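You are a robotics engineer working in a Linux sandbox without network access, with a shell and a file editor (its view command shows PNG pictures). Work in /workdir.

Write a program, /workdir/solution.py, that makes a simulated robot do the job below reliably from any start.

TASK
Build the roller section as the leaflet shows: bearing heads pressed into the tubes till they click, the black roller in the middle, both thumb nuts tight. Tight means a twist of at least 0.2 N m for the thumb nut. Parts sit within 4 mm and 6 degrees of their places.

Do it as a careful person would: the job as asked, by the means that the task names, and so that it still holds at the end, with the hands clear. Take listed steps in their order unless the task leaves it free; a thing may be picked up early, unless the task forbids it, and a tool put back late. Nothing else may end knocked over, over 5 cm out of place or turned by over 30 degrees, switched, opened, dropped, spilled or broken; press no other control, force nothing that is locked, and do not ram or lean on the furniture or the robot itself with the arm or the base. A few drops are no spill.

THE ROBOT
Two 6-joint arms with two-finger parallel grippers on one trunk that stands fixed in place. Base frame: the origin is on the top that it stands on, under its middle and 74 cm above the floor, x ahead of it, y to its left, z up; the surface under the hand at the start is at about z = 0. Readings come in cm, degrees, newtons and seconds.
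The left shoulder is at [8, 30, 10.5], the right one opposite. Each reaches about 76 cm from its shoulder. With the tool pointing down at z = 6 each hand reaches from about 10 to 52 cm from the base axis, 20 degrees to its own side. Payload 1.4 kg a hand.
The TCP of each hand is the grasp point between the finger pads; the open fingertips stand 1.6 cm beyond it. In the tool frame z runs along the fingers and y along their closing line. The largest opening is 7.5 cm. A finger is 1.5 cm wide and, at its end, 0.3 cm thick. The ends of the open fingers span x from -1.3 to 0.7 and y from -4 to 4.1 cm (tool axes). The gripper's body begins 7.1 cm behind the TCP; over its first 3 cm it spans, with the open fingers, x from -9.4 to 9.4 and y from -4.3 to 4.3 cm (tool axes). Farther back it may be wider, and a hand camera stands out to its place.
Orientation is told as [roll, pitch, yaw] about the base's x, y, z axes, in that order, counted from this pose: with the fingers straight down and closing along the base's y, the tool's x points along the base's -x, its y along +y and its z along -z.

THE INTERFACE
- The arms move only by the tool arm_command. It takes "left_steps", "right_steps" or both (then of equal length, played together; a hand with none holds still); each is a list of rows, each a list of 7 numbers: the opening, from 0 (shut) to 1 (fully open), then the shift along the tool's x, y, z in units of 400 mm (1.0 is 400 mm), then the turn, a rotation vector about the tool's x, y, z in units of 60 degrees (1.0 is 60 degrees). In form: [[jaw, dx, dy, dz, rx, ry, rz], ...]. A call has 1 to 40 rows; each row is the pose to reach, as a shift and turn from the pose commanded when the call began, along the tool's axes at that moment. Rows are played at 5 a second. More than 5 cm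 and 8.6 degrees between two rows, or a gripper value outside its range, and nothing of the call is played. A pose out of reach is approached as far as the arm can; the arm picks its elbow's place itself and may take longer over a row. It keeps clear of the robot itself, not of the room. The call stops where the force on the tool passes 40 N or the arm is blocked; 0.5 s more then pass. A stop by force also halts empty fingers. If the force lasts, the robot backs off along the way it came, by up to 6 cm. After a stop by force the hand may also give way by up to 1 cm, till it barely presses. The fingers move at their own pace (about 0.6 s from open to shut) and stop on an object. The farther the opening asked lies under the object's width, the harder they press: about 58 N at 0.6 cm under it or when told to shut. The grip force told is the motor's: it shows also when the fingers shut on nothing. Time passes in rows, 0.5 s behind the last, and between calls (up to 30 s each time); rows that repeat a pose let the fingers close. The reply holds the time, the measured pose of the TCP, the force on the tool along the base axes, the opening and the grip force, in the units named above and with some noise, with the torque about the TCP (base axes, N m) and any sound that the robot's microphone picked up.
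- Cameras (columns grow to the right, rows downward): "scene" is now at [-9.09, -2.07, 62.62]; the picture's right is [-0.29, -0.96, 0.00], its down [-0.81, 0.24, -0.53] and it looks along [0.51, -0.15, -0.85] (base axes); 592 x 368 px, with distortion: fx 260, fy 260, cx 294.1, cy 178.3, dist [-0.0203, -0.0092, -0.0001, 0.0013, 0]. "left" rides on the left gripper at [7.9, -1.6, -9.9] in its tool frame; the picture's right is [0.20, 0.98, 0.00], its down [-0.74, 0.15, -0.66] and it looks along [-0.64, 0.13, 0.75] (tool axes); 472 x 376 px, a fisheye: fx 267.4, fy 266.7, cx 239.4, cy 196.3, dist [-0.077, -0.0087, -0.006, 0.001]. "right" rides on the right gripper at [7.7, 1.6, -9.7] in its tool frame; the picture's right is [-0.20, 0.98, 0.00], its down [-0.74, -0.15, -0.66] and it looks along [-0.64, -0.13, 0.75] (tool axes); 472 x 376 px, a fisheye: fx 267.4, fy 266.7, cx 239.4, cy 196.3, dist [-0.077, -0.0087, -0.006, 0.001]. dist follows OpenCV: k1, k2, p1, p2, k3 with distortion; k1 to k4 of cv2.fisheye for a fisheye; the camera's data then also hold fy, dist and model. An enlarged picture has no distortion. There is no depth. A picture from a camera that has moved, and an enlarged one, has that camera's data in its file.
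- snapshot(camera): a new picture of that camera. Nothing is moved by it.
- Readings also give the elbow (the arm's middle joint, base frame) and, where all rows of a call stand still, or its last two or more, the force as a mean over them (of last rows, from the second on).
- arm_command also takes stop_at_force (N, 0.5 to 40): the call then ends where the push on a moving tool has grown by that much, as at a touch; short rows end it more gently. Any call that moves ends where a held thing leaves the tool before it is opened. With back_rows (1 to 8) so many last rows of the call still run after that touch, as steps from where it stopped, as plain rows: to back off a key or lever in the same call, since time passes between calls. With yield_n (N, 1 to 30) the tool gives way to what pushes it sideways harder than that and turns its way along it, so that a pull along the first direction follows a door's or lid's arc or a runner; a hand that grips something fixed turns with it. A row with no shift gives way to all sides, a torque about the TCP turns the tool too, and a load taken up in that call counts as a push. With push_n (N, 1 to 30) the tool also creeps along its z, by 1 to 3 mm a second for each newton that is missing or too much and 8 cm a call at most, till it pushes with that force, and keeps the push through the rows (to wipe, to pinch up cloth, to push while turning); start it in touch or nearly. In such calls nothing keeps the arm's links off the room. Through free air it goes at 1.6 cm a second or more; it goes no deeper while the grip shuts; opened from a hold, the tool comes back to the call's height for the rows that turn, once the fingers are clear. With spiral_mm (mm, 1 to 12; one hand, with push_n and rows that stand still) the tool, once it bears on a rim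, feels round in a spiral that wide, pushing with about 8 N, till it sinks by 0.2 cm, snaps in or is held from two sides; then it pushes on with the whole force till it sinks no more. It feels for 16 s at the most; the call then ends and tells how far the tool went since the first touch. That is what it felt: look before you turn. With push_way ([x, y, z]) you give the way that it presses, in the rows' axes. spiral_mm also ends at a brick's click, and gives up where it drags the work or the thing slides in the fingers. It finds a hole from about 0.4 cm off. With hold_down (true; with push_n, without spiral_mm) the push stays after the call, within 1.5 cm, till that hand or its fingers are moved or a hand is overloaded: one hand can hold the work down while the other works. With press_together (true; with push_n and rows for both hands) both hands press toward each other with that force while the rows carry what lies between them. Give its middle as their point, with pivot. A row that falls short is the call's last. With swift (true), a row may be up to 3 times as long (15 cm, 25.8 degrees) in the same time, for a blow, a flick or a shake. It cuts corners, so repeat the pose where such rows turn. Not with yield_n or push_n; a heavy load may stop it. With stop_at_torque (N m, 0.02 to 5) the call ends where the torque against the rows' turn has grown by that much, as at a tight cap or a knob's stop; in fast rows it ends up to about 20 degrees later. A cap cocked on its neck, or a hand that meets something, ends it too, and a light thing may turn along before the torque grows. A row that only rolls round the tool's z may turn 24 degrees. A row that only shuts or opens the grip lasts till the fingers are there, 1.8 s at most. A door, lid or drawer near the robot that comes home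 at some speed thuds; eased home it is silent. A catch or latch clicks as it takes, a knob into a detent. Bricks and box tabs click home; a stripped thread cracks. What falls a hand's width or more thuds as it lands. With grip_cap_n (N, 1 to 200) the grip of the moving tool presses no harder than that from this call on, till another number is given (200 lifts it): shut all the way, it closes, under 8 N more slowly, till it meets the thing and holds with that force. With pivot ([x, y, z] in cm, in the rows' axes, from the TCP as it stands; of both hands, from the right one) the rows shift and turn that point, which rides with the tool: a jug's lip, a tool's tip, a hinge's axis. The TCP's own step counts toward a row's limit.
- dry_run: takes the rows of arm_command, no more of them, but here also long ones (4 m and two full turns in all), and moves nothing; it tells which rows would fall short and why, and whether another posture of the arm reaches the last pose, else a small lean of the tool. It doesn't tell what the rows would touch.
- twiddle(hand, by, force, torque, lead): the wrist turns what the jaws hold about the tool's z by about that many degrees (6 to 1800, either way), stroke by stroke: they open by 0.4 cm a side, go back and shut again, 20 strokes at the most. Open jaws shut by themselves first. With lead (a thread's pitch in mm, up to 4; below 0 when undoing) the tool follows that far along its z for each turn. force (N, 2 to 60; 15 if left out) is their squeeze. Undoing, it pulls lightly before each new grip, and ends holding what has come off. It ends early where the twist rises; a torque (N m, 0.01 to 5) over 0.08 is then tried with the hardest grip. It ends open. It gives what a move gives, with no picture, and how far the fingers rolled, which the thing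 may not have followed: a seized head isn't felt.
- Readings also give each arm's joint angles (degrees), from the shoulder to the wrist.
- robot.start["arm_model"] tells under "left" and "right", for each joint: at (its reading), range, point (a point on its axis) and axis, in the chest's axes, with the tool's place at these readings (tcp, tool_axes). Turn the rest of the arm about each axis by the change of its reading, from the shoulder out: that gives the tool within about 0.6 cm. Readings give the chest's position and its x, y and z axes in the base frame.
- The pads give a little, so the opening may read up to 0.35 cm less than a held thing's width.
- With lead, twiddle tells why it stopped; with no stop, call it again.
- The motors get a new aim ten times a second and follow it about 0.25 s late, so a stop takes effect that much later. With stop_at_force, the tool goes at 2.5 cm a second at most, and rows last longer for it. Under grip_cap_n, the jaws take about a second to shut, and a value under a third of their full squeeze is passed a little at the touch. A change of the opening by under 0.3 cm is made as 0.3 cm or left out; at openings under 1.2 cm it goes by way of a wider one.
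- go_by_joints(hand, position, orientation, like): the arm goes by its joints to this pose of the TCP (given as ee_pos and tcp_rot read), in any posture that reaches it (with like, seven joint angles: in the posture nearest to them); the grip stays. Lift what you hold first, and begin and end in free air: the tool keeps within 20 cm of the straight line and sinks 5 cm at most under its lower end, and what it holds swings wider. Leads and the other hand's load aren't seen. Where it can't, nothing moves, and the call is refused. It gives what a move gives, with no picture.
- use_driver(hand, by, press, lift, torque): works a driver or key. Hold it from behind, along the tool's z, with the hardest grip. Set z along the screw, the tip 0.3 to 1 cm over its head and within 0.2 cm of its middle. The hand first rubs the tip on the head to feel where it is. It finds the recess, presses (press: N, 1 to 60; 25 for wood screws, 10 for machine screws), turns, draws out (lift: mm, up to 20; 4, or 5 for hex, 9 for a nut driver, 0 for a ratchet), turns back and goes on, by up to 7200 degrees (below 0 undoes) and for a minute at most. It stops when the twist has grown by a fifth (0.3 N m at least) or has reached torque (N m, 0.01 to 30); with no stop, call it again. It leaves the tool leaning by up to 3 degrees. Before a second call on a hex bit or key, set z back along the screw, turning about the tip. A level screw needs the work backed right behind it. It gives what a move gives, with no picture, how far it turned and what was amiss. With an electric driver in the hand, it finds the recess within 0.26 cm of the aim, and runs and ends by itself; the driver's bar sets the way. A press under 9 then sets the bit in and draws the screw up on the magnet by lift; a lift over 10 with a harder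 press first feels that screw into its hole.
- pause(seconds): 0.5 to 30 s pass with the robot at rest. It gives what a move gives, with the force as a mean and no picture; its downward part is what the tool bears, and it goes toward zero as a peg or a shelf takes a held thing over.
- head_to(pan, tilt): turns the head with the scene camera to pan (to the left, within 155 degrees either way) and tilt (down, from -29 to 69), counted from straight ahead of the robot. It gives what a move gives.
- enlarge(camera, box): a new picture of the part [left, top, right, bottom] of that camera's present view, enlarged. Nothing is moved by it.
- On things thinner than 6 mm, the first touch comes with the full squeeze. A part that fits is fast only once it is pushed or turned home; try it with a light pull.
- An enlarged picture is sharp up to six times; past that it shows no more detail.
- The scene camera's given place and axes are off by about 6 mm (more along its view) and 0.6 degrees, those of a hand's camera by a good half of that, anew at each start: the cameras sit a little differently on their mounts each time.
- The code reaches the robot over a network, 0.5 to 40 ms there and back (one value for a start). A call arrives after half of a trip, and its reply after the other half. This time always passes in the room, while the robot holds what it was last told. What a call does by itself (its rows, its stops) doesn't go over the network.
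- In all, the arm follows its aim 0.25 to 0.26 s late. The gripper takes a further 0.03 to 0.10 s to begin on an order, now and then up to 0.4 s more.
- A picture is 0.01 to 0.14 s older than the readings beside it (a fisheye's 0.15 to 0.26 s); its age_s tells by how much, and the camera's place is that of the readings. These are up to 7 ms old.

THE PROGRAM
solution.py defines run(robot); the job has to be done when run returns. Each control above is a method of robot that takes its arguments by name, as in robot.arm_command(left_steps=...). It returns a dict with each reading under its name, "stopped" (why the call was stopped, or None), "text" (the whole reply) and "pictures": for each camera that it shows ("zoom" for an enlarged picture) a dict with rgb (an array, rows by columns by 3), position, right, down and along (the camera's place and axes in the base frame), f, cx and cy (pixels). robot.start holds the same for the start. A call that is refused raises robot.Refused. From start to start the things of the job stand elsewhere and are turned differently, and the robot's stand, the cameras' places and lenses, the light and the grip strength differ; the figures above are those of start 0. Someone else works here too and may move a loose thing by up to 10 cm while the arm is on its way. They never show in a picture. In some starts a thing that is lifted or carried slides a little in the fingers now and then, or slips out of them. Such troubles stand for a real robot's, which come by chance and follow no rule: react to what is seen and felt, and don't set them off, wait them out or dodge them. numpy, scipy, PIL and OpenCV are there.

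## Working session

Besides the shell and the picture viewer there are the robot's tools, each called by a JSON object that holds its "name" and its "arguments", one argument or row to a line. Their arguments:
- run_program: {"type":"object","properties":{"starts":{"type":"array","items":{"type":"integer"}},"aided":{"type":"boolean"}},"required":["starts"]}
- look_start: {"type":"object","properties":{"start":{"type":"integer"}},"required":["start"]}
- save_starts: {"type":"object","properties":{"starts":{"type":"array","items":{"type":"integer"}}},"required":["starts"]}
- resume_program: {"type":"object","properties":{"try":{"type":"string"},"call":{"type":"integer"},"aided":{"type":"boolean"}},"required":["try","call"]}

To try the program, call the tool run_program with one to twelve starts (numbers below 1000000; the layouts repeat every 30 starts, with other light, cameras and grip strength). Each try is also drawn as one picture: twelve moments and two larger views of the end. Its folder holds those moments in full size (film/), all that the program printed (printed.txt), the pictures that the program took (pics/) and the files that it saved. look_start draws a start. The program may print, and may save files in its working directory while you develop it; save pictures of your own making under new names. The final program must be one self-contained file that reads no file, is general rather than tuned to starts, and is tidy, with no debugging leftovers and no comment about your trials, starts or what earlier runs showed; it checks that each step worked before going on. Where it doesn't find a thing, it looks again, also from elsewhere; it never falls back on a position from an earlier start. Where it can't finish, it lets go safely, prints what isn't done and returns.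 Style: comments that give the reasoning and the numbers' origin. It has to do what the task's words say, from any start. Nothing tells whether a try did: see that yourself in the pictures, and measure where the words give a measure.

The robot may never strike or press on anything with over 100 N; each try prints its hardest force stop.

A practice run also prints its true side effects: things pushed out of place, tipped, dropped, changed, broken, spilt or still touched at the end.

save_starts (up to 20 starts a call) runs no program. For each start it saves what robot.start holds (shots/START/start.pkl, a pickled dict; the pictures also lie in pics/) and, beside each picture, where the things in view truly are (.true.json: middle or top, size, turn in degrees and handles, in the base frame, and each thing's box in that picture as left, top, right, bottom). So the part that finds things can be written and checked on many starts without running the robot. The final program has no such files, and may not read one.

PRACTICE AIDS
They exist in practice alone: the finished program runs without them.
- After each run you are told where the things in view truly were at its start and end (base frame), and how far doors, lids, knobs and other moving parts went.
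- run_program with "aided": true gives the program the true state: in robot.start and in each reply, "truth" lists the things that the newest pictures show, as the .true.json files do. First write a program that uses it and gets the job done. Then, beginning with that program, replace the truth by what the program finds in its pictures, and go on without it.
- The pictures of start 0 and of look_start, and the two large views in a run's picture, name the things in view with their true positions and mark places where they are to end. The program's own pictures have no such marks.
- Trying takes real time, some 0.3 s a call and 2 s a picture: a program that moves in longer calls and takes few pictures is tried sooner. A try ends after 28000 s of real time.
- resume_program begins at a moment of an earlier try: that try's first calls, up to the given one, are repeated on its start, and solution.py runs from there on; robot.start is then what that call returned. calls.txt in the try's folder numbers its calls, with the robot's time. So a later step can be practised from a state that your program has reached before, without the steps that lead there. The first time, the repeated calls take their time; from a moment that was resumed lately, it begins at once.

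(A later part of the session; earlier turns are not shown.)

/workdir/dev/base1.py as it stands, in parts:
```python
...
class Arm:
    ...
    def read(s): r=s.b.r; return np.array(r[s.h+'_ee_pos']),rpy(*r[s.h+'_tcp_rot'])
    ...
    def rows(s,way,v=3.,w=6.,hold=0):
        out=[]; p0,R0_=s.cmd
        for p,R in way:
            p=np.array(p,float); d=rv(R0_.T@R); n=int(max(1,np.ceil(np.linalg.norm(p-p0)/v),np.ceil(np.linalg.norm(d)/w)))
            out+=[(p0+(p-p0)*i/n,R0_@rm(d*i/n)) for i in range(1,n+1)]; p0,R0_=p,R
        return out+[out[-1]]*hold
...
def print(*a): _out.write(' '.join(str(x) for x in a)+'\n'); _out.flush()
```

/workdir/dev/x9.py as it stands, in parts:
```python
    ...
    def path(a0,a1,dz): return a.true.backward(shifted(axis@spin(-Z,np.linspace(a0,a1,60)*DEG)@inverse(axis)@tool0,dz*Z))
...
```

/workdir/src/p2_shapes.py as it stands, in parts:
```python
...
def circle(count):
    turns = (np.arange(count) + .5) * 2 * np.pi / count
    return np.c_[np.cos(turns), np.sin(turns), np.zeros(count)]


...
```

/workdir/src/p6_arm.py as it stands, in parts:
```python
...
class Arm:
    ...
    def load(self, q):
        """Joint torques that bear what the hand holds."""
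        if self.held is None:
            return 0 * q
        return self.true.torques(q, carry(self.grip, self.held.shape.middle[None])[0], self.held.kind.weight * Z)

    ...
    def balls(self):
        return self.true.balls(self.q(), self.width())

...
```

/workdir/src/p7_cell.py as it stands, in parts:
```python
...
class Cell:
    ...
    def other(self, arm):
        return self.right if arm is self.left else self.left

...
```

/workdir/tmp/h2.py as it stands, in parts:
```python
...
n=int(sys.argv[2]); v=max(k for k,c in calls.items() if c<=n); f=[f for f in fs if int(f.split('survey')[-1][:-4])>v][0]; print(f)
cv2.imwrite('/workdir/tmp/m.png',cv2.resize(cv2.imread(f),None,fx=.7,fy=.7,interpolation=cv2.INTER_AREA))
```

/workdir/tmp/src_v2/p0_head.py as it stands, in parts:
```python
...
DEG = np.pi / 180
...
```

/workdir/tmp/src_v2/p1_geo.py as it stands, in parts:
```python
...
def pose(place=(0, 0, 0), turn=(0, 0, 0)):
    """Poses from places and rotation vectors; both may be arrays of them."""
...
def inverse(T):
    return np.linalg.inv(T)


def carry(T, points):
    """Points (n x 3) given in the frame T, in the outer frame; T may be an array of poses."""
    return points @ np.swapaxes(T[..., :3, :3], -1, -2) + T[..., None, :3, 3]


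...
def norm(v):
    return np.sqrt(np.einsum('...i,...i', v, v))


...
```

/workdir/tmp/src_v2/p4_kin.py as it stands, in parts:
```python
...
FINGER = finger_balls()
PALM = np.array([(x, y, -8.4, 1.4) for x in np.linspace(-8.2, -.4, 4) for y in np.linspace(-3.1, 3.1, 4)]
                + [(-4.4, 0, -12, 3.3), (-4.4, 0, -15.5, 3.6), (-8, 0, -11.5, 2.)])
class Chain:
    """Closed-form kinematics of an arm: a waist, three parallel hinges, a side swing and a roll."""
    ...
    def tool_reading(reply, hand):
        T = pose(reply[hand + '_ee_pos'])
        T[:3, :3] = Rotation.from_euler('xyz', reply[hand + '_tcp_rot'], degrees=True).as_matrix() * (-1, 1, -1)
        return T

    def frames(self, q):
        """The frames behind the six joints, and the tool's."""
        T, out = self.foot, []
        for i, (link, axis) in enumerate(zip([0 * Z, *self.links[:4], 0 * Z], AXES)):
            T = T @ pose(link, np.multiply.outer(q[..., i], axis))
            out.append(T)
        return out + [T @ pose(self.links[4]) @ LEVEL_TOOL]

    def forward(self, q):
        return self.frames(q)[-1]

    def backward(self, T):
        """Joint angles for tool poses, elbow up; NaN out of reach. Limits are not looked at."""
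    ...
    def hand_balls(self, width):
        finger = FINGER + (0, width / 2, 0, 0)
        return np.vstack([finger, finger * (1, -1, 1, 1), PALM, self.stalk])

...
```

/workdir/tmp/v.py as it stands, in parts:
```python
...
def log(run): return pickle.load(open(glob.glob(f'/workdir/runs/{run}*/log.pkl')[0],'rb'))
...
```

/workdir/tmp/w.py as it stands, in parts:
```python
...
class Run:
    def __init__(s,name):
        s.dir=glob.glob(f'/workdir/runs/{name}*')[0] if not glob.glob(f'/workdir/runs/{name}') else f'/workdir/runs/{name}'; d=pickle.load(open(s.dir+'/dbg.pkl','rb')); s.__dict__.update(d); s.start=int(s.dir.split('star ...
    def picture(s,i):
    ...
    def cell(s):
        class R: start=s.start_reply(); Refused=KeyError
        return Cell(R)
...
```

```bash
cd /workdir; grep -h "as far as the arm can" runs/02[78]*/out.txt | sed 's/^\[[0-9|]*\]//' | cut -c1-260 | sort | uniq -c | sort -rn | head -40; cat > tmp/k1.py <<'E'
exec(open('/workdir/tmp/w.py').read())
for name in sys.argv[1:]:
    R=Run(name); c=R.cell(); seen=0
    for i,(n,k,r) in enumerate(R.log):
        if 'as far as the arm can' in r.get('text',''):
            seen+=1
            if seen>2: continue
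            a=c.left if 'left_steps' in k else c.right; o=c.other(a)
            prev=next(R.log[j][2] for j in range(i-1,0,-1) if 'left_ee_pos' in R.log[j][2])
            m0=a.read.backward(Chain.tool_reading(prev,a.hand)); rows=np.array(k[a.hand+'_steps'])
            q=a.read.backward(a.read.forward(m0)@pose(rows[:,1:4]*40,rows[:,4:]*60*DEG))
            line=[l for l in r['text'].split('\n') if 'as far' in l][0]
            print(name,i,line[:300]); print(' from',m0/DEG,'other',o.read.backward(Chain.tool_reading(prev,o.hand))/DEG)
            j=int(re.search(r'row (\d+)',line).group(1))-1
            for jj in range(max(j-2,0),min(j+3,len(q))): 
                fr=a.read.frames(q[jj]); print('  ',jj+1,q[jj]/DEG,'tcp',fr[6][:3,3],'elbow',fr[2][:3,3],'wrist',fr[4][:3,3])
            print('  end',q[-1]/DEG,'got',a.read.backward(Chain.tool_reading(r,a.hand))/DEG)
E
python tmp/k1.py 028_start3 028_start4 028_start6 028_start19
```

```text
      8    > arm_command right hand out of reach, approached as far as the arm can: row 1 (row 1: the arm would meet the other arm; short by 0.4 cm and 1.0 degrees)
      3    > arm_command right hand out of reach, approached as far as the arm can: row 2 (row 2: the arm would meet the robot's body; short by 0.5 cm and 0.0 degrees)
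      3    > arm_command right hand out of reach, approached as far as the arm can: row 2 (row 2: the arm would meet the robot's body; short by 0.4 cm and 0.0 degrees)
      2    > arm_command right hand out of reach, approached as far as the arm can: row 2 (row 2: the arm would meet the robot's body; short by 0.6 cm and 0.0 degrees)
      2    > arm_command right hand out of reach, approached as far as the arm can: row 14 (row 14: the arm would meet the robot's body; short by 1.3 cm and 3.0 degrees)
      2    > arm_command right hand out of reach, approached as far as the arm can: row 14 (row 14: the arm would meet the robot's body; short by 0.8 cm and 2.0 degrees)
      1    > arm_command right hand out of reach, approached as far as the arm can: row 2 (row 2: the arm would meet the robot's body; short by 0.3 cm and 0.0 degrees)
      1    > arm_command right hand out of reach, approached as far as the arm can: row 14 (row 14: the arm would meet the robot's body; short by 1.2 cm and 3.0 degrees)
      1    > arm_command right hand out of reach, approached as far as the arm can: row 14 (row 14: the arm would meet the robot's body; short by 1.0 cm and 3.0 degrees)
      1    > arm_command right hand out of reach, approached as far as the arm can: row 14 (row 14: the arm would meet the robot's body; short by 0.9 cm and 3.0 degrees)
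      1    > arm_command right hand out of reach, approached as far as the arm can: row 14 (row 14: the arm would meet the robot's body; short by 0.7 cm and 2.0 degrees)
      1    > arm_command right hand out of reach, approached as far as the arm can: row 14 (row 14: the arm would meet the robot's body; short by 0.6 cm and 1.0 degrees)
      1    > arm_command right hand out of reach, approached as far as the arm can: row 13 (row 13: the arm would meet the robot's body; short by 0.6 cm and 1.0 degrees)
      1    > arm_command right hand out of reach, approached as far as the arm can: row 1 (row 1: the arm would meet the other arm; short by 0.4 cm and 0.0 degrees)
      1    > arm_command left hand out of reach, approached as far as the arm can: row 7 (row 7: joint 4 at its end (1 is at the shoulder); short by 0.7 cm and 0.0 degrees)
      1    > arm_command left hand out of reach, approached as far as the arm can: row 15 (row 15: the arm would meet the robot's body; short by 0.4 cm and 1.0 degrees)
028_start3 724 right hand out of reach, approached as far as the arm can: row 2 (row 2: the arm would meet the robot's body; short by 0.3 cm and 0.0 degrees)
 from [ 48.99 -39.83  60.62  43.75 -37.22  38.64] other [  0.68   3.12  22.84  64.58  -8.4  -89.65]
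   1 [ 48.43 -39.76  60.82  43.17 -36.72  37.95] tcp [ 22.91 -22.65   5.96] elbow [ -3.89 -41.14  30.79] wrist [ 14.85 -20.01  20.93]
   2 [ 46.74 -39.31  61.88  40.4  -36.06  36.01] tcp [ 23.38 -22.75   5.52] elbow [ -4.1  -40.72  30.93] wrist [ 15.29 -20.12  20.48]
   3 [ 45.1  -38.73  62.91  37.61 -35.38  34.17] tcp [ 23.85 -22.86   5.08] elbow [ -4.26 -40.28  31.09] wrist [ 15.72 -20.23  20.02]
   4 [ 43.52 -38.02  63.89  34.82 -34.7   32.42] tcp [ 24.33 -22.97   4.64] elbow [ -4.35 -39.82  31.3 ] wrist [ 16.16 -20.34  19.56]
  end [ 41.82 -37.09  64.92  31.7  -33.95  30.58] got [ 47.81 -39.43  61.38  42.04 -36.81  37.44]
028_start3 746 right hand out of reach, approached as far as the arm can: row 2 (row 2: the arm would meet the robot's body; short by 0.5 cm and 0.0 degrees)
 from [ 49.23 -39.64  60.68  43.61 -37.57  39.  ] other [104.68  14.22  -4.99  60.87   1.74   0.17]
   1 [ 48.74 -39.33  61.09  42.54 -37.35  38.42] tcp [ 23.02 -22.59   5.84] elbow [ -3.73 -41.08  30.92] wrist [ 14.86 -19.89  20.74]
   2 [ 47.03 -38.93  62.11  39.86 -36.62  36.43] tcp [ 23.47 -22.71   5.42] elbow [ -3.96 -40.68  31.04] wrist [ 15.29 -20.01  20.32]
   3 [ 45.37 -38.41  63.08  37.18 -35.88  34.54] tcp [ 23.93 -22.82   5.01] elbow [ -4.13 -40.25  31.19] wrist [ 15.73 -20.14  19.89]
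   4 [ 43.76 -37.77  64.    34.5  -35.13  32.75] tcp [ 24.38 -22.94   4.59] elbow [ -4.25 -39.8   31.37] wrist [ 16.16 -20.26  19.47]
  end [ 42.03 -36.93  64.99  31.51 -34.29  30.86] got [ 48.47 -39.22  61.39  41.95 -37.24  38.13]
028_start4 540 right hand out of reach, approached as far as the arm can: row 14 (row 14: the arm would meet the robot's body; short by 0.8 cm and 2.0 degrees)
 from [-105.61   14.68   -5.4    66.28   -1.11   -4.66] other [  -8.61   -1.07   28.09   66.44  -11.61 -101.03]
   12 [ -6.94 -35.16  44.67  56.76  -8.59  10.  ] tcp [ 23.3  -33.85  10.28] elbow [ -7.09 -28.4   32.08] wrist [ 20.83 -31.8   27.18]
   13 [  0.13 -38.43  48.12  56.05  -9.19  11.14] tcp [ 22.68 -31.78   9.36] elbow [ -8.4  -30.03  31.18] wrist [ 19.8  -29.97  26.23]
   14 [  3.67 -40.06  49.85  55.68  -9.49  11.71] tcp [ 22.3  -30.82   8.87] elbow [ -8.95 -30.96  30.71] wrist [ 19.23 -29.15  25.72]
   15 [  3.67 -40.06  49.85  55.68  -9.49  11.71] tcp [ 22.3  -30.82   8.87] elbow [ -8.95 -30.96  30.71] wrist [ 19.23 -29.15  25.72]
  end [  3.67 -40.06  49.85  55.68  -9.49  11.71] got [ -2.3  -37.66  47.67  55.69  -7.35   8.4 ]
028_start4 556 right hand out of reach, approached as far as the arm can: row 14 (row 14: the arm would meet the robot's body; short by 1.0 cm and 3.0 degrees)
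 from [-105.74   14.03   -3.91   66.46   -0.86   -4.81] other [104.68  14.86  -4.11  65.35  -0.62   0.08]
   12 [ -8.12 -33.02  45.51  54.63  -8.98  10.14] tcp [ 23.73 -34.38   9.45] elbow [ -6.25 -28.25  32.64] wrist [ 21.56 -32.22  26.38]
   13 [ -1.48 -36.16  48.91  53.75  -9.34  10.94] tcp [ 23.19 -32.32   8.58] elbow [ -7.56 -29.65  31.81] wrist [ 20.59 -30.38  25.48]
   14 [  1.83 -37.74  50.62  53.31  -9.52  11.32] tcp [ 22.85 -31.36   8.12] elbow [ -8.14 -30.45  31.38] wrist [ 20.05 -29.55  25.  ]
   15 [  1.83 -37.74  50.62  53.31  -9.52  11.32] tcp [ 22.85 -31.36   8.12] elbow [ -8.14 -30.45  31.38] wrist [ 20.05 -29.55  25.  ]
  end [  1.83 -37.74  50.62  53.31  -9.52  11.32] got [ -3.22 -37.6   47.66  56.03  -7.23   8.49]
028_start6 822 right hand out of reach, approached as far as the arm can: row 1 (row 1: the arm would meet the other arm; short by 0.4 cm and 0.0 degrees)
 from [ 79.5   13.72 -16.01  70.5   -1.01   4.27] other [-31.56  18.51  46.74  55.05 -70.51 -54.67]
   1 [ 79.47  13.99 -15.43  70.13  -0.96   4.26] tcp [12.78  6.74 18.76] elbow [  7.53 -21.77  36.13] wrist [12.47  4.8  35.85]
   2 [ 79.47  13.99 -15.43  70.13  -0.96   4.26] tcp [12.78  6.74 18.76] elbow [  7.53 -21.77  36.13] wrist [12.47  4.8  35.85]
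  end [ 79.47  13.99 -15.43  70.13  -0.96   4.26] got [ 79.5   13.72 -16.01  70.5   -1.01   4.27]
028_start6 824 right hand out of reach, approached as far as the arm can: row 1 (row 1: the arm would meet the other arm; short by 0.4 cm and 1.0 degrees)
 from [ 79.5   13.72 -16.01  70.5   -1.01   4.27] other [-31.57  18.62  46.61  55.27 -70.47 -54.45]
   1 [ 79.5   13.78 -15.84  71.25  -1.06   4.27] tcp [12.73  6.37 19.01] elbow [  7.51 -21.86  36.16] wrist [12.41  4.58 36.11]
   2 [ 79.48  13.88 -15.6   72.37  -1.13   4.26] tcp [12.66  5.84 18.74] elbow [  7.52 -21.82  36.15] wrist [12.41  4.49 35.89]
   3 [ 79.48  13.93 -15.47  72.92  -1.16   4.26] tcp [12.62  5.58 18.62] elbow [  7.53 -21.8   36.14] wrist [12.4   4.44 35.78]
  end [ 79.48  13.93 -15.47  72.92  -1.16   4.26] got [ 79.5   13.72 -16.01  70.5   -1.01   4.27]
028_start19 950 left hand out of reach, approached as far as the arm can: row 15 (row 15: the arm would meet the robot's body; short by 0.4 cm and 1.0 degrees)
 from [105.25  13.33  -3.68  67.66   0.62  -1.42] other [-105.47   14.49   -4.34   61.14   -2.8    -3.58]
   13 [  8.56 -25.61  43.23  56.94  -1.4   -6.52] tcp [23.85 31.77  8.31] elbow [-3.32 28.6  34.32] wrist [23.51 32.64 25.49]
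   14 [  0.46 -28.72  47.05  56.08  -1.49  -6.92] tcp [22.7  29.17  7.35] elbow [-4.7  29.91 33.67] wrist [22.43 30.13 24.53]
   15 [ -5.53 -31.02  49.88  55.43  -1.55  -7.21] tcp [21.63 27.48  6.6 ] elbow [-5.57 31.12 33.14] wrist [21.43 28.5  23.77]
   16 [ -8.52 -32.17  51.29  55.1   -1.58  -7.35] tcp [21.05 26.71  6.21] elbow [-5.94 31.79 32.86] wrist [20.89 27.77 23.38]
   17 [ -8.52 -32.17  51.29  55.1   -1.58  -7.35] tcp [21.05 26.71  6.21] elbow [-5.94 31.79 32.86] wrist [20.89 27.77 23.38]
  end [ -8.52 -32.17  51.29  55.1   -1.58  -7.35] got [ -2.4  -29.98  47.81  55.96  -2.21  -5.87]
```

```bash
cd /workdir; cat > tmp/k2.py <<'E'
exec(open('/workdir/tmp/w.py').read())
import os
Q=[];S=[]
for d in sorted(glob.glob('/workdir/runs/02[0-8]_*')):
    if not os.path.exists(d+'/dbg.pkl'): continue
    R=Run(d.split('/')[-1])
    try: c=R.cell()
    except Exception as e: continue
    for i,(n,k,r) in enumerate(R.log):
        if 'left_ee_pos' not in r or n!='arm_command': continue
        a=c.left if 'left_steps' in k else c.right
        q=a.read.backward(Chain.tool_reading(r,a.hand))/DEG
        (S if "robot's body" in r['text'] else Q).append(np.r_[q,a.side])
Q=np.array(Q);S=np.array(S); print(len(Q),len(S)); print(c.left.read.limits/DEG, c.left.read.links, c.left.read.foot[:3,3])
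np.savez('tmp/reached.npz',Q=Q,S=S)
im=np.full((800,1600,3),255,np.uint8)
for o,(a,b) in ((0,(2,3)),(800,(1,2))):
    for A,col in ((Q,(0,0,0)),(S,(0,0,255))):
        for q in A: cv2.circle(im,(int(o+400+q[a]*4),int(400-q[b]*4)),1 if col[2]==0 else 3,col,-1)
    for t in range(-90,91,30):
        cv2.putText(im,str(t),(o+400+t*4,795),0,.4,(255,0,0)); cv2.putText(im,str(t),(o+2,400-t*4),0,.4,(255,0,0))
cv2.imwrite('tmp/m.png',im)
print(Q[np.argsort(-Q[:,2]-Q[:,3])[:400:20]])
E
python tmp/k2.py
```

```text
13074 20
[[-173.  148.]
 [ -88.  118.]
 [ -88.   85.]
 [ -88.   88.]
 [ -88.   88.]
 [-118.  118.]] [[ 2.    0.   10.49]
 [ 0.   -0.   26.4 ]
 [24.5  -0.    6.  ]
 [ 7.39  0.    0.  ]
 [16.63  0.   -4.4 ]] [ 6.   30.02  0.  ]
[[ 34.18 -18.72  47.75  77.8  -55.82 -48.68   1.  ]
 [ 62.31 -40.02  53.49  62.49 -40.48  54.42  -1.  ]
 [-15.52  -0.07  40.08  72.43  56.07  66.69  -1.  ]
 [ 42.12 -42.55  58.77  51.33 -20.76  32.86  -1.  ]
 [ 29.12 -42.93  58.79  49.8  -19.02  42.42  -1.  ]
 [-19.3   -9.12  29.3   77.46  27.47  25.86  -1.  ]
 [-32.42  15.35  44.51  60.01 -68.43 -56.21   1.  ]
 [ 49.2  -39.16  61.32  42.49 -37.24  39.01  -1.  ]
 [-24.79   1.46  53.97  49.34 -68.08 -72.78   1.  ]
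 [ 48.38 -38.86  61.41  41.49 -36.71  38.41  -1.  ]
 [ 77.82  -4.13  38.88  63.2  -40.12 -60.2   -1.  ]
 [  0.54  -8.44  45.48  55.47  -9.   -84.13   1.  ]
 [ 59.5  -14.38  31.85  67.25 -43.26 -46.22   1.  ]
 [ 67.63 -29.97  26.42  71.35  -3.16   8.91  -1.  ]
 [ 70.66 -46.05  33.58  63.57  -4.49   9.6   -1.  ]
 [ -6.29  -2.06  29.24  67.22 -10.93 -97.64   1.  ]
 [ 70.59 -46.9   33.13  63.1   -6.21  10.05  -1.  ]
 [ 70.24 -46.13  32.85  62.76  -6.21   8.6   -1.  ]
 [ 40.59   5.9   18.76  76.15 -49.78   0.13   1.  ]
 [ 69.36 -46.87  28.78  65.49  -5.95   8.27  -1.  ]]
```

View /workdir/tmp/m.png

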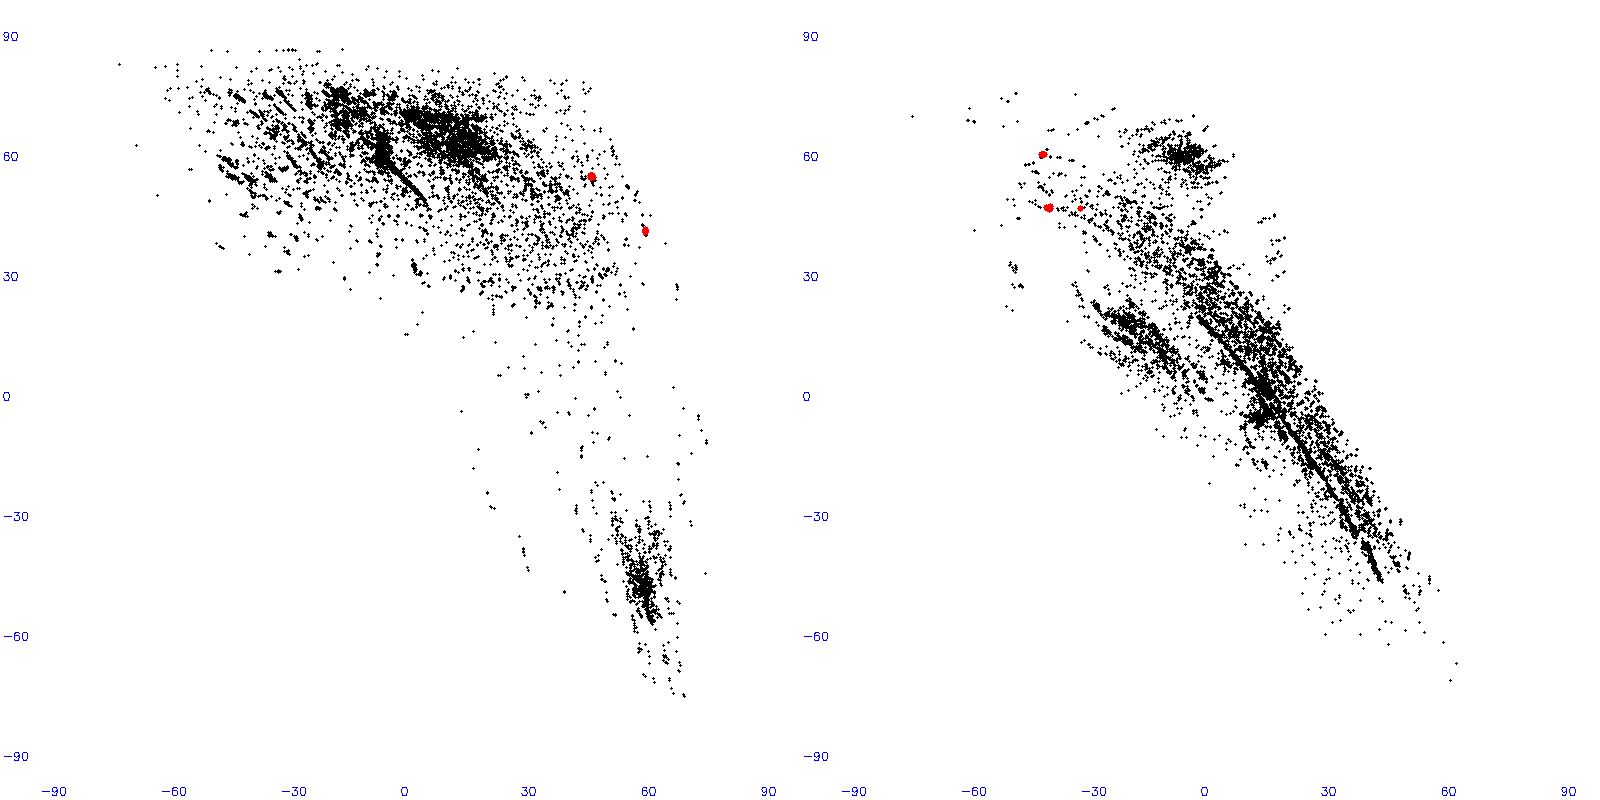

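```bash
cd /workdir; cat > tmp/k3.py <<'E'
exec(open('/workdir/tmp/w.py').read())
R=Run('028_start4'); c=R.cell(); a=c.left; d=np.load('tmp/reached.npz'); Q,S=d['Q'],d['S']
def feats(Q):
    q=Q[:,:6]*DEG; fr=a.read.frames(q)
    # in the upper arm's frame
    hb=a.read.hand_balls(7.5); P=carry(inverse(fr[1])@fr[6],hb[:,:3])
    z=np.clip(P[...,2],0,26.4); du=(norm(P-z[...,None]*Z)-hb[:,3]); 
    P0=carry(inverse(fr[0])@fr[6],hb[:,:3]); z0=np.clip(P0[...,2],0,10.5); db=norm(P0-z0[...,None]*Z)-hb[:,3]
    return du.min(1),db.min(1),hb[du.argmin(1)],P[np.arange(len(q)),du.argmin(1)],hb[db.argmin(1)],P0[np.arange(len(q)),db.argmin(1)]
f=feats(S)
for i in (0,1,9,10,19): print(S[i],[x[i] for x in f])
f=feats(Q); print()
for i in np.argsort(f[0])[:60:3]: print(Q[i],[x[i] for x in f])
print()
for i in np.argsort(f[1])[:60:4]: print(Q[i],[x[i] for x in f])
E
python tmp/k3.py
```

```text
[ -2.4  -29.98  47.81  55.96  -2.21  -5.87   1.  ] [np.float64(4.599705441010145), np.float64(6.315160229112183), array([  8.72,  -1.82, -10.96,   1.7 ]), array([ 5.32, -3.37,  2.76]), array([  8.72,  -1.82, -10.96,   1.7 ]), array([ 5.23, -3.37, 15.55])]
[ 47.81 -39.43  61.38  42.04 -36.81  37.44  -1.  ] [np.float64(4.011179709570341), np.float64(5.339879337203739), array([  8.72,  -1.82, -10.96,   1.7 ]), array([ 2.12,  1.83, -4.98]), array([  8.72,  -1.82, -10.96,   1.7 ]), array([6.8 , 1.83, 8.  ])]
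[ 48.78 -39.25  61.45  42.07 -37.33  38.37  -1.  ] [np.float64(4.171758991223962), np.float64(5.460137978815045), array([  8.72,  -1.82, -10.96,   1.7 ]), array([ 2.14,  1.9 , -5.13]), array([  8.72,  -1.82, -10.96,   1.7 ]), array([6.9 , 1.9 , 7.89])]
[ -2.3  -37.66  47.67  55.69  -7.35   8.4   -1.  ] [np.float64(3.373569540735425), np.float64(5.1107944851132405), array([  8.72,  -1.82, -10.96,   1.7 ]), array([ 5.04, -0.61,  2.7 ]), array([  8.72,  -1.82, -10.96,   1.7 ]), array([ 4.34, -0.61, 15.72])]
[ -4.29 -37.34  47.92  55.6   -7.64   8.98  -1.  ] [np.float64(3.2697205089250474), np.float64(5.006705969879037), array([  8.72,  -1.82, -10.96,   1.7 ]), array([ 4.94, -0.51,  2.64]), array([  8.72,  -1.82, -10.96,   1.7 ]), array([ 4.33, -0.51, 15.6 ])]

[ 42.11 -42.65  58.85  51.16 -20.69  32.71  -1.  ] [np.float64(2.0021956250487163), np.float64(3.316232881421498), array([  8.72,  -1.82, -10.96,   1.7 ]), array([ 1.49,  3.19, -1.13]), array([  8.72,  -1.82, -10.96,   1.7 ]), array([ 3.86,  3.19, 10.68])]
[ -1.61 -38.31  48.21  55.91  -8.31   9.41  -1.  ] [np.float64(3.0989509288296535), np.float64(4.826447257583213), array([  8.72,  -1.82, -10.96,   1.7 ]), array([ 4.78, -0.47,  2.69]), array([  8.72,  -1.82, -10.96,   1.7 ]), array([ 4.08, -0.47, 15.57])]
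[ -3.27 -37.62  48.13  54.98  -7.81   8.87  -1.  ] [np.float64(3.2930435616275737), np.float64(4.984838111915586), array([  8.72,  -1.82, -10.96,   1.7 ]), array([ 4.96, -0.55,  2.46]), array([  8.72,  -1.82, -10.96,   1.7 ]), array([ 4.43, -0.55, 15.47])]
[ -2.95 -38.06  48.02  55.07  -7.44   8.75  -1.  ] [np.float64(3.3246276463120035), np.float64(5.010817451091684), array([  8.72,  -1.82, -10.96,   1.7 ]), array([ 5.  , -0.54,  2.49]), array([  8.72,  -1.82, -10.96,   1.7 ]), array([ 4.4 , -0.54, 15.54])]
[ 55.99 -41.01  57.25  53.36 -40.37  47.06  -1.  ] [np.float64(3.3804976808100546), np.float64(5.087460612500442), array([  8.72,  -1.82, -10.96,   1.7 ]), array([ 2.66,  2.7 , -3.39]), array([  8.72,  -1.82, -10.96,   1.7 ]), array([6.23, 2.7 , 9.69])]
[ 55.63 -40.96  57.03  52.97 -39.97  46.28  -1.  ] [np.float64(3.396900996300377), np.float64(5.131374648838622), array([  8.72,  -1.82, -10.96,   1.7 ]), array([ 2.79,  2.66, -3.34]), array([  8.72,  -1.82, -10.96,   1.7 ]), array([6.29, 2.66, 9.8 ])]
[ -1.79 -38.08  48.16  54.15  -7.65   8.66  -1.  ] [np.float64(3.424970590949018), np.float64(5.0650152980923835), array([  8.72,  -1.82, -10.96,   1.7 ]), array([ 5.09, -0.58,  2.23]), array([  8.72,  -1.82, -10.96,   1.7 ]), array([ 4.64, -0.58, 15.39])]
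[ 41.54 -41.94  49.45  60.41 -20.14  31.99  -1.  ] [np.float64(3.500507714244705), np.float64(4.794186736281906), array([  8.72,  -1.82, -10.96,   1.7 ]), array([4.16, 3.12, 2.07]), array([  8.72,  -1.82, -10.96,   1.7 ]), array([ 3.71,  3.12, 14.82])]
[ 62.07 -39.96  53.43  62.07 -40.3   53.98  -1.  ] [np.float64(3.620345399958361), np.float64(5.204776731567336), array([  8.72,  -1.82, -10.96,   1.7 ]), array([ 3.42,  3.61, -1.9 ]), array([  8.72,  -1.82, -10.96,   1.7 ]), array([ 5.84,  3.61, 11.24])]
[ 10.28 -41.66  59.26  52.01 -16.19  38.75  -1.  ] [np.float64(3.6723173535149334), np.float64(4.722511887473327), array([  8.72,  -1.82, -10.96,   1.7 ]), array([ 1.74,  4.94, -1.2 ]), array([  8.72,  -1.82, -10.96,   1.7 ]), array([ 4.1 ,  4.94, 10.75])]
[ 61.87 -39.92  53.35  61.42 -40.52  54.09  -1.  ] [np.float64(3.8023305609544478), np.float64(5.424506696795046), array([  8.72,  -1.82, -10.96,   1.7 ]), array([ 3.61,  3.58, -2.11]), array([  8.72,  -1.82, -10.96,   1.7 ]), array([ 6.12,  3.58, 11.2 ])]
[ 49.03 -39.86  60.79  43.61 -37.41  38.62  -1.  ] [np.float64(3.859683704823248), np.float64(5.281190283431141), array([  8.72,  -1.82, -10.96,   1.7 ]), array([ 2.18,  1.93, -4.74]), array([  8.72,  -1.82, -10.96,   1.7 ]), array([6.71, 1.93, 8.26])]
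[ 48.95 -39.71  60.69  43.66 -37.46  38.76  -1.  ] [np.float64(3.8939157418655137), np.float64(5.327364640024287), array([  8.72,  -1.82, -10.96,   1.7 ]), array([ 2.24,  1.94, -4.74]), array([  8.72,  -1.82, -10.96,   1.7 ]), array([6.75, 1.94, 8.28])]
[ 28.84 -34.58  56.56  40.32 -12.58  24.25  -1.  ] [np.float64(3.956596145151714), np.float64(5.815273991065027), array([  8.72,  -1.82, -10.96,   1.7 ]), array([ 4.24,  2.4 , -2.87]), array([  8.72,  -1.82, -10.96,   1.7 ]), array([ 7.12,  2.4 , 10.55])]
[ 49.36 -39.63  60.77  43.53 -37.58  39.03  -1.  ] [np.float64(3.97135259939071), np.float64(5.383470072379588), array([  8.72,  -1.82, -10.96,   1.7 ]), array([ 2.24,  1.97, -4.82]), array([  8.72,  -1.82, -10.96,   1.7 ]), array([6.81, 1.97, 8.22])]
[ 29.11 -35.21  56.49  40.11 -12.8   24.1   -1.  ] [np.float64(4.009695780904989), np.float64(5.877551517186857), array([  8.72,  -1.82, -10.96,   1.7 ]), array([ 4.31,  2.35, -2.91]), array([  8.72,  -1.82, -10.96,   1.7 ]), array([ 7.2 ,  2.35, 10.61])]
[ 48.14 -39.12  61.4   42.01 -36.67  37.51  -1.  ] [np.float64(4.0324509227739815), np.float64(5.341802984002631), array([  8.72,  -1.82, -10.96,   1.7 ]), array([ 2.12,  1.86, -4.99]), array([  8.72,  -1.82, -10.96,   1.7 ]), array([6.79, 1.86, 7.96])]
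[ 47.88 -39.43  61.54  41.79 -36.57  37.35  -1.  ] [np.float64(4.046609633677447), np.float64(5.34589741055618), array([  8.72,  -1.82, -10.96,   1.7 ]), array([ 2.08,  1.85, -5.03]), array([  8.72,  -1.82, -10.96,   1.7 ]), array([6.8 , 1.85, 7.94])]
[ 47.61 -39.15  61.35  41.63 -36.22  37.14  -1.  ] [np.float64(4.093206554979545), np.float64(5.427835468086523), array([  8.72,  -1.82, -10.96,   1.7 ]), array([ 2.2 ,  1.87, -5.02]), array([  8.72,  -1.82, -10.96,   1.7 ]), array([6.88, 1.87, 8.  ])]
[ 48.64 -39.19  61.54  42.13 -36.91  38.38  -1.  ] [np.float64(4.1503310675699066), np.float64(5.417239710907889), array([  8.72,  -1.82, -10.96,   1.7 ]), array([ 2.09,  1.96, -5.1 ]), array([  8.72,  -1.82, -10.96,   1.7 ]), array([6.84, 1.96, 7.87])]

[ 42.11 -42.65  58.85  51.16 -20.69  32.71  -1.  ] [np.float64(2.0021956250487163), np.float64(3.316232881421498), array([  8.72,  -1.82, -10.96,   1.7 ]), array([ 1.49,  3.19, -1.13]), array([  8.72,  -1.82, -10.96,   1.7 ]), array([ 3.86,  3.19, 10.68])]
[ 10.28 -41.66  59.26  52.01 -16.19  38.75  -1.  ] [np.float64(3.6723173535149334), np.float64(4.722511887473327), array([  8.72,  -1.82, -10.96,   1.7 ]), array([ 1.74,  4.94, -1.2 ]), array([  8.72,  -1.82, -10.96,   1.7 ]), array([ 4.1 ,  4.94, 10.75])]
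[ -1.18 -38.31  48.42  54.64  -8.21   8.98  -1.  ] [np.float64(3.2318581597789917), np.float64(4.885321758680083), array([  8.72,  -1.82, -10.96,   1.7 ]), array([ 4.9 , -0.56,  2.34]), array([  8.72,  -1.82, -10.96,   1.7 ]), array([ 4.4 , -0.56, 15.37])]
[ -3.05 -38.03  48.22  54.43  -7.99   9.09  -1.  ] [np.float64(3.3441209368918123), np.float64(4.996951265862994), array([  8.72,  -1.82, -10.96,   1.7 ]), array([ 5.02, -0.51,  2.29]), array([  8.72,  -1.82, -10.96,   1.7 ]), array([ 4.54, -0.51, 15.39])]
[ 55.99 -41.01  57.25  53.36 -40.37  47.06  -1.  ] [np.float64(3.3804976808100546), np.float64(5.087460612500442), array([  8.72,  -1.82, -10.96,   1.7 ]), array([ 2.66,  2.7 , -3.39]), array([  8.72,  -1.82, -10.96,   1.7 ]), array([6.23, 2.7 , 9.69])]
[ 55.63 -40.96  57.03  52.97 -39.97  46.28  -1.  ] [np.float64(3.396900996300377), np.float64(5.131374648838622), array([  8.72,  -1.82, -10.96,   1.7 ]), array([ 2.79,  2.66, -3.34]), array([  8.72,  -1.82, -10.96,   1.7 ]), array([6.29, 2.66, 9.8 ])]
[ -2.16 -37.99  47.77  54.5   -7.96   8.69  -1.  ] [np.float64(3.5294214985802483), np.float64(5.190845122718454), array([  8.72,  -1.82, -10.96,   1.7 ]), array([ 5.19, -0.6 ,  2.36]), array([  8.72,  -1.82, -10.96,   1.7 ]), array([ 4.64, -0.6 , 15.56])]
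[ 62.33 -39.73  53.31  62.36 -40.35  54.4   -1.  ] [np.float64(3.670724165018039), np.float64(5.250780943153866), array([  8.72,  -1.82, -10.96,   1.7 ]), array([ 3.46,  3.65, -1.89]), array([  8.72,  -1.82, -10.96,   1.7 ]), array([ 5.87,  3.65, 11.26])]
[ 62.64 -39.74  53.36  62.22 -40.11  54.55  -1.  ] [np.float64(3.7484568775183993), np.float64(5.326429124568341), array([  8.72,  -1.82, -10.96,   1.7 ]), array([ 3.49,  3.71, -1.94]), array([  8.72,  -1.82, -10.96,   1.7 ]), array([ 5.92,  3.71, 11.24])]
[ 47.88 -39.43  61.52  41.82 -36.57  37.35  -1.  ] [np.float64(4.042153843137401), np.float64(5.3458960706700225), array([  8.72,  -1.82, -10.96,   1.7 ]), array([ 2.08,  1.85, -5.02]), array([  8.72,  -1.82, -10.96,   1.7 ]), array([6.8 , 1.85, 7.95])]
[ 49.36 -39.63  60.77  43.53 -37.58  39.03  -1.  ] [np.float64(3.97135259939071), np.float64(5.383470072379588), array([  8.72,  -1.82, -10.96,   1.7 ]), array([ 2.24,  1.97, -4.82]), array([  8.72,  -1.82, -10.96,   1.7 ]), array([6.81, 1.97, 8.22])]
[ 48.64 -39.19  61.54  42.13 -36.91  38.38  -1.  ] [np.float64(4.1503310675699066), np.float64(5.417239710907889), array([  8.72,  -1.82, -10.96,   1.7 ]), array([ 2.09,  1.96, -5.1 ]), array([  8.72,  -1.82, -10.96,   1.7 ]), array([6.84, 1.96, 7.87])]
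[ 47.61 -39.15  61.35  41.63 -36.22  37.14  -1.  ] [np.float64(4.093206554979545), np.float64(5.427835468086523), array([  8.72,  -1.82, -10.96,   1.7 ]), array([ 2.2 ,  1.87, -5.02]), array([  8.72,  -1.82, -10.96,   1.7 ]), array([6.88, 1.87, 8.  ])]
[ 15.05 -43.86  54.22  61.   -17.88  43.56  -1.  ] [np.float64(4.6548327863163586), np.float64(5.465173609879884), array([  8.72,  -1.82, -10.96,   1.7 ]), array([2.99, 5.61, 0.89]), array([  8.72,  -1.82, -10.96,   1.7 ]), array([ 3.54,  5.61, 13.22])]
[ 49.2  -39.16  61.32  42.49 -37.24  39.01  -1.  ] [np.float64(4.200301881838685), np.float64(5.496069850200453), array([  8.72,  -1.82, -10.96,   1.7 ]), array([ 2.18,  2.01, -5.1 ]), array([  8.72,  -1.82, -10.96,   1.7 ]), array([6.91, 2.01, 7.92])]
```

```bash
cd /workdir; cat > tmp/k4.py <<'E'
exec(open('/workdir/tmp/w.py').read())
import os
rows=[]
for d in sorted(glob.glob('/workdir/runs/02[5-8]_*')):
    if not os.path.exists(d+'/dbg.pkl'): continue
    R=Run(d.split('/')[-1]); c=R.cell(); best=[]
    nF=2*len(FINGER); nH=len(c.left.true.hand_balls(0)); 
    for i,(n,k,r) in enumerate(R.log):
        if 'left_ee_pos' not in r or n!='arm_command': continue
        if norm(np.array(r['left_ee_pos'])-r['right_ee_pos'])>30: continue
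        q=[a.read.backward(Chain.tool_reading(r,a.hand)) for a in c.arms]
        B=[a.read.balls(x,r[a.hand+'_grip_width']) for a,x in zip(c.arms,q)]
        D=cdist(B[0][:,:3],B[1][:,:3])-B[0][:,3:]-B[1][:,3]
        def part(j): return 'finger' if j<nF else 'palm' if j<nF+len(PALM) else 'cam' if j<nH else f'link{j-nH}'
        u,v=np.unravel_index(D.argmin(),D.shape); bad='other arm' in r['text']
        D2=D.copy(); D2[:nF,:nF]=99; u2,v2=np.unravel_index(D2.argmin(),D.shape)
        best.append((D2.min(),d[-11:],i,part(u2),part(v2),round(D.min(),1),part(u),part(v),bad,q[0]/DEG,q[1]/DEG))
    rows+=sorted(best,key=lambda r:r[0])[:1]+[b for b in best if b[8]][:1]
for r in sorted(rows,key=lambda r:r[0]): print(f'{r[0]:.1f}',*r[1:])
E
python tmp/k4.py; grep -n -B30 -A3 -m1 "fell short" runs/028_start6/out.txt | cut -c1-250
```

```text
565-[783|1501] plans [5.98 6.09 5.09 7.7  8.38  inf]
566-[783|1501] hover left steel tube 2.24 [14.   9.   6.5] [0. 0. 1.] [ 0.91 -0.24 -0.34]
567-[783|1501] SETBACK no free way for the left arm
568-[799|1533]   sight frame 0.69 0.86 694 [-0.01  0.02  0.12] 0.30 err[-0.17 -0.72  0.21] t0
569-[799|1533]   sight frame 0.88 1.00 84 [-0.25 -0.37  0.44] 1.43 err[ 9.35 32.99 -0.86] t0
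570-[799|1533]   sight bearing head 0.82 0.96 150 [ 0.05 -0.04 -0.11] 0.29 err[-0.3  -0.77 -0.08] t0
571-[799|1533]   sight thumb nut 0.94 1.00 75 [ 0.11 -0.19 -0.11] 0.21 err[ 0.23 -0.65 -0.09] t0
572-[799|1533]   sight thumb nut 0.90 0.92 76 [-0.01 -0.25  0.03] 0.18 err[ 0.16 -0.69  0.05] t0
573-[799|1533]   sight frame 0.85 1.00 102 [ 0.07  0.01 -0.05] 0.23 err[ 4.14 25.5  -3.85] t0
574-[799|1533] plans [5.98 6.09 5.09 7.7  8.38  inf]
575-[799|1533] hover left steel tube 5.68 [14.   5.   6.5] [0. 0. 1.] [-0.67 -0.66 -0.34]
576-[802|1546]   sight steel tube 0.75 0.05 146 [-0.03 -0.01 -0.03] 0.14 err[-0.15 -0.68 -0.06] t0
577-[803|1548]    settle 0.14 [ 0.08 -0.07 -0.13]
578-[805|1552] hover right bearing head 2.00 [13.92  5.19 13.38] [0.01 0.02 1.  ] [ 0.07  0.31 -0.95]
579-[808|1558]   sight bearing head 0.93 1.00 116 [-0.02 -0.02  0.02] 0.36 err[-0.07 -0.64  0.1 ] t2
580-[808|1558]   sight steel tube 0.68 0.26 63 [0.14 0.01 0.22] 0.22 err[-0.03 -0.58  0.16] t2
581-[808|1558]    settle 0.40 [ 0.25  0.24 -0.07]
582-[809|1559]    settle 0.31 [0.1  0.22 0.13]
583-[810|1560]    settle 0.37 [0.11 0.28 0.1 ]
584-[811|1561]    settle 0.37 [0.09 0.3  0.04]
585-[812|1562]    settle 0.37 [0.09 0.3  0.05]
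586-[813|1563]    settle 0.36 [0.08 0.28 0.05]
587-[814|1564]    settle 0.35 [0.05 0.28 0.06]
588-[817|1568]   sight bearing head 0.92 0.98 116 [ 0.    0.   -0.01] 0.10 err[-0.07 -0.61 -0.01] t0
589-[817|1568]   descent bearing head [-0.08 -0.18  1.36] [0.5, 1.2, 5.7]
590-[820|1572]   sight bearing head 0.93 1.00 116 [-0.  0.  0.] 0.06 err[-0.15 -0.62  0.05] t2
591-[820|1572]   sight steel tube 0.68 0.20 67 [0.1  0.03 0.14] 0.32 err[-0.07 -0.56  0.09] t2
592-[820|1572]    settle 0.17 [-0.06  0.11 -0.29]
593-[821|1574]    settle 0.25 [-0.04  0.19 -0.32]
594-[822|1574]   > arm_command right hand out of reach, approached as far as the arm can: row 1 (row 1: the arm would meet the other arm; short by 0.4 cm and 0.0 degrees)
595:[823|1576] SETBACK the right arm stopped: fell short
596-[824|1576]   > arm_command right hand out of reach, approached as far as the arm can: row 1 (row 1: the arm would meet the other arm; short by 0.4 cm and 1.0 degrees)
597-[825|1578] SETBACK the right arm stopped: fell short
598-[826|1578]   > arm_command right hand out of reach, approached as far as the arm can: row 1 (row 1: the arm would meet the other arm; short by 0.4 cm and 1.0 degrees)Traceback (most recent call last):
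  File "/workdir/tmp/k4.py", line 6, in <module>
    R=Run(d.split('/')[-1]); c=R.cell(); best=[]
                               ~~~~~~^^
  File "<string>", line 17, in cell
  File "/workdir/src/p7_cell.py", line 21, in __init__
    self.left, self.right = self.arms = [Arm(self, hand) for hand in ('left', 'right')]
                                         ~~~^^^^^^^^^^^^
  File "/workdir/src/p6_arm.py", line 37, in __init__
    self.read = Chain(cell.reply, hand)
                ~~~~~^^^^^^^^^^^^^^^^^^
  File "/workdir/src/p4_kin.py", line 44, in __init__
    self.mount = inverse(tool) @ camera_pose(start['pictures'][hand])
                                             ~~~~~~~~~~~~~~~~~^^^^^^
KeyError: 'left'
```

```bash
cd /workdir; sed -i 's/02\[5-8\]/02[78]/' tmp/k4.py; python tmp/k4.py
```

```text
-0.0 028_start15 298 cam finger -0.0 cam finger False [-40.77  19.58  37.32  39.81 -74.77 -80.73] [67.16  0.22  6.56 66.33  6.93 -4.65]
0.4 /027_start0 359 palm finger 0.4 finger finger False [-73.16   2.59  61.11 -51.65  26.71  -3.66] [ 56.34  -8.32  13.3   59.77   4.14 -16.68]
0.8 027_start17 848 finger cam 0.8 finger cam False [-52.36   1.04  41.24 -48.13   4.9  -29.38] [ 18.76 -17.7   32.9   -8.13   7.85  28.79]
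0.8 027_start13 343 palm finger -0.0 finger finger False [-58.75   1.13  62.3  -53.72 -15.17   4.65] [55.32 -8.85 15.19 59.37 -1.37 12.15]
0.9 /028_start6 251 palm finger 0.9 palm finger False [-84.1    5.67  52.22 -51.44   8.94  -2.73] [ 67.18 -30.76  26.08  71.66  -5.09   8.82]
0.9 028_start19 122 palm finger 0.1 finger finger False [-66.58   2.6   56.02 -39.5    6.28  -2.45] [ 53.21 -10.4   15.92  63.74   0.86  -9.16]
1.3 028_start11 120 palm finger 1.2 finger finger False [-82.57  -0.79  61.87 -54.64  21.36  -5.96] [ 62.7  -17.75  21.26  63.9   -2.28   6.18]
1.3 027_start14 366 cam finger 1.3 cam finger False [-24.84   6.34  56.02  44.23 -70.05 -71.58] [ 68.68  10.42  -3.51  60.73  19.47 -25.27]
1.4 028_start16 123 palm finger 1.4 finger finger False [-69.71   3.9   58.66 -55.29  -8.41   1.15] [ 54.41 -17.46  21.03  66.34   3.11  -6.28]
1.5 /028_start3 269 palm finger 0.8 finger finger False [-63.22  -2.91  65.59 -54.91 -26.42   4.26] [ 64.91 -14.77  19.88  62.81  -1.01   2.23]
1.6 028_start12 120 palm finger 1.5 finger finger False [-48.1   -2.62  63.71 -53.55 -44.27   4.95] [54.67 -1.84  8.75 62.35  1.68 -6.01]
1.8 /028_start7 126 palm finger 1.0 finger finger False [-59.76   0.05  63.35 -55.55 -29.7    2.29] [ 59.61 -12.41  18.08  65.82  -0.9    6.27]
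2.0 /028_start9 431 palm finger 1.7 finger finger False [-60.45  -0.85  62.05 -48.56 -44.49   8.36] [ 70.69 -14.91  20.31  65.24  -0.06  -8.98]
2.1 028_start10 498 palm finger 1.3 finger finger False [-59.66  -0.26  63.31 -53.3  -29.94   8.05] [ 57.52 -12.2   18.67  65.38   4.81  -0.64]
2.3 /027_start8 164 palm finger 1.9 finger finger False [-55.33  -6.51  65.39 -46.81 -50.61   5.41] [ 68.17 -11.09  17.2   62.13   4.07  -8.11]
2.4 /027_start2 176 palm finger 1.6 finger finger False [-71.67  -0.9   59.43 -48.31   8.01  -6.28] [ 51.17 -10.9   17.04  65.25  -1.09   7.08]
2.5 /027_start5 123 palm finger 1.8 finger finger False [-64.5    2.91  60.47 -54.68  -9.06   1.89] [ 52.29 -11.79  16.98  65.99  -3.36   8.03]
2.5 /028_start4 313 cam finger 2.5 cam finger False [-47.8   21.25  40.91  25.96 -71.76 -96.2 ] [ 70.58 -13.86  21.15  60.66   8.38 -21.62]
4.2 /028_start6 822 cam finger 4.2 cam finger True [-31.56  18.51  46.74  55.05 -70.51 -54.67] [ 79.5   13.72 -16.01  70.5   -1.01   4.27]
```

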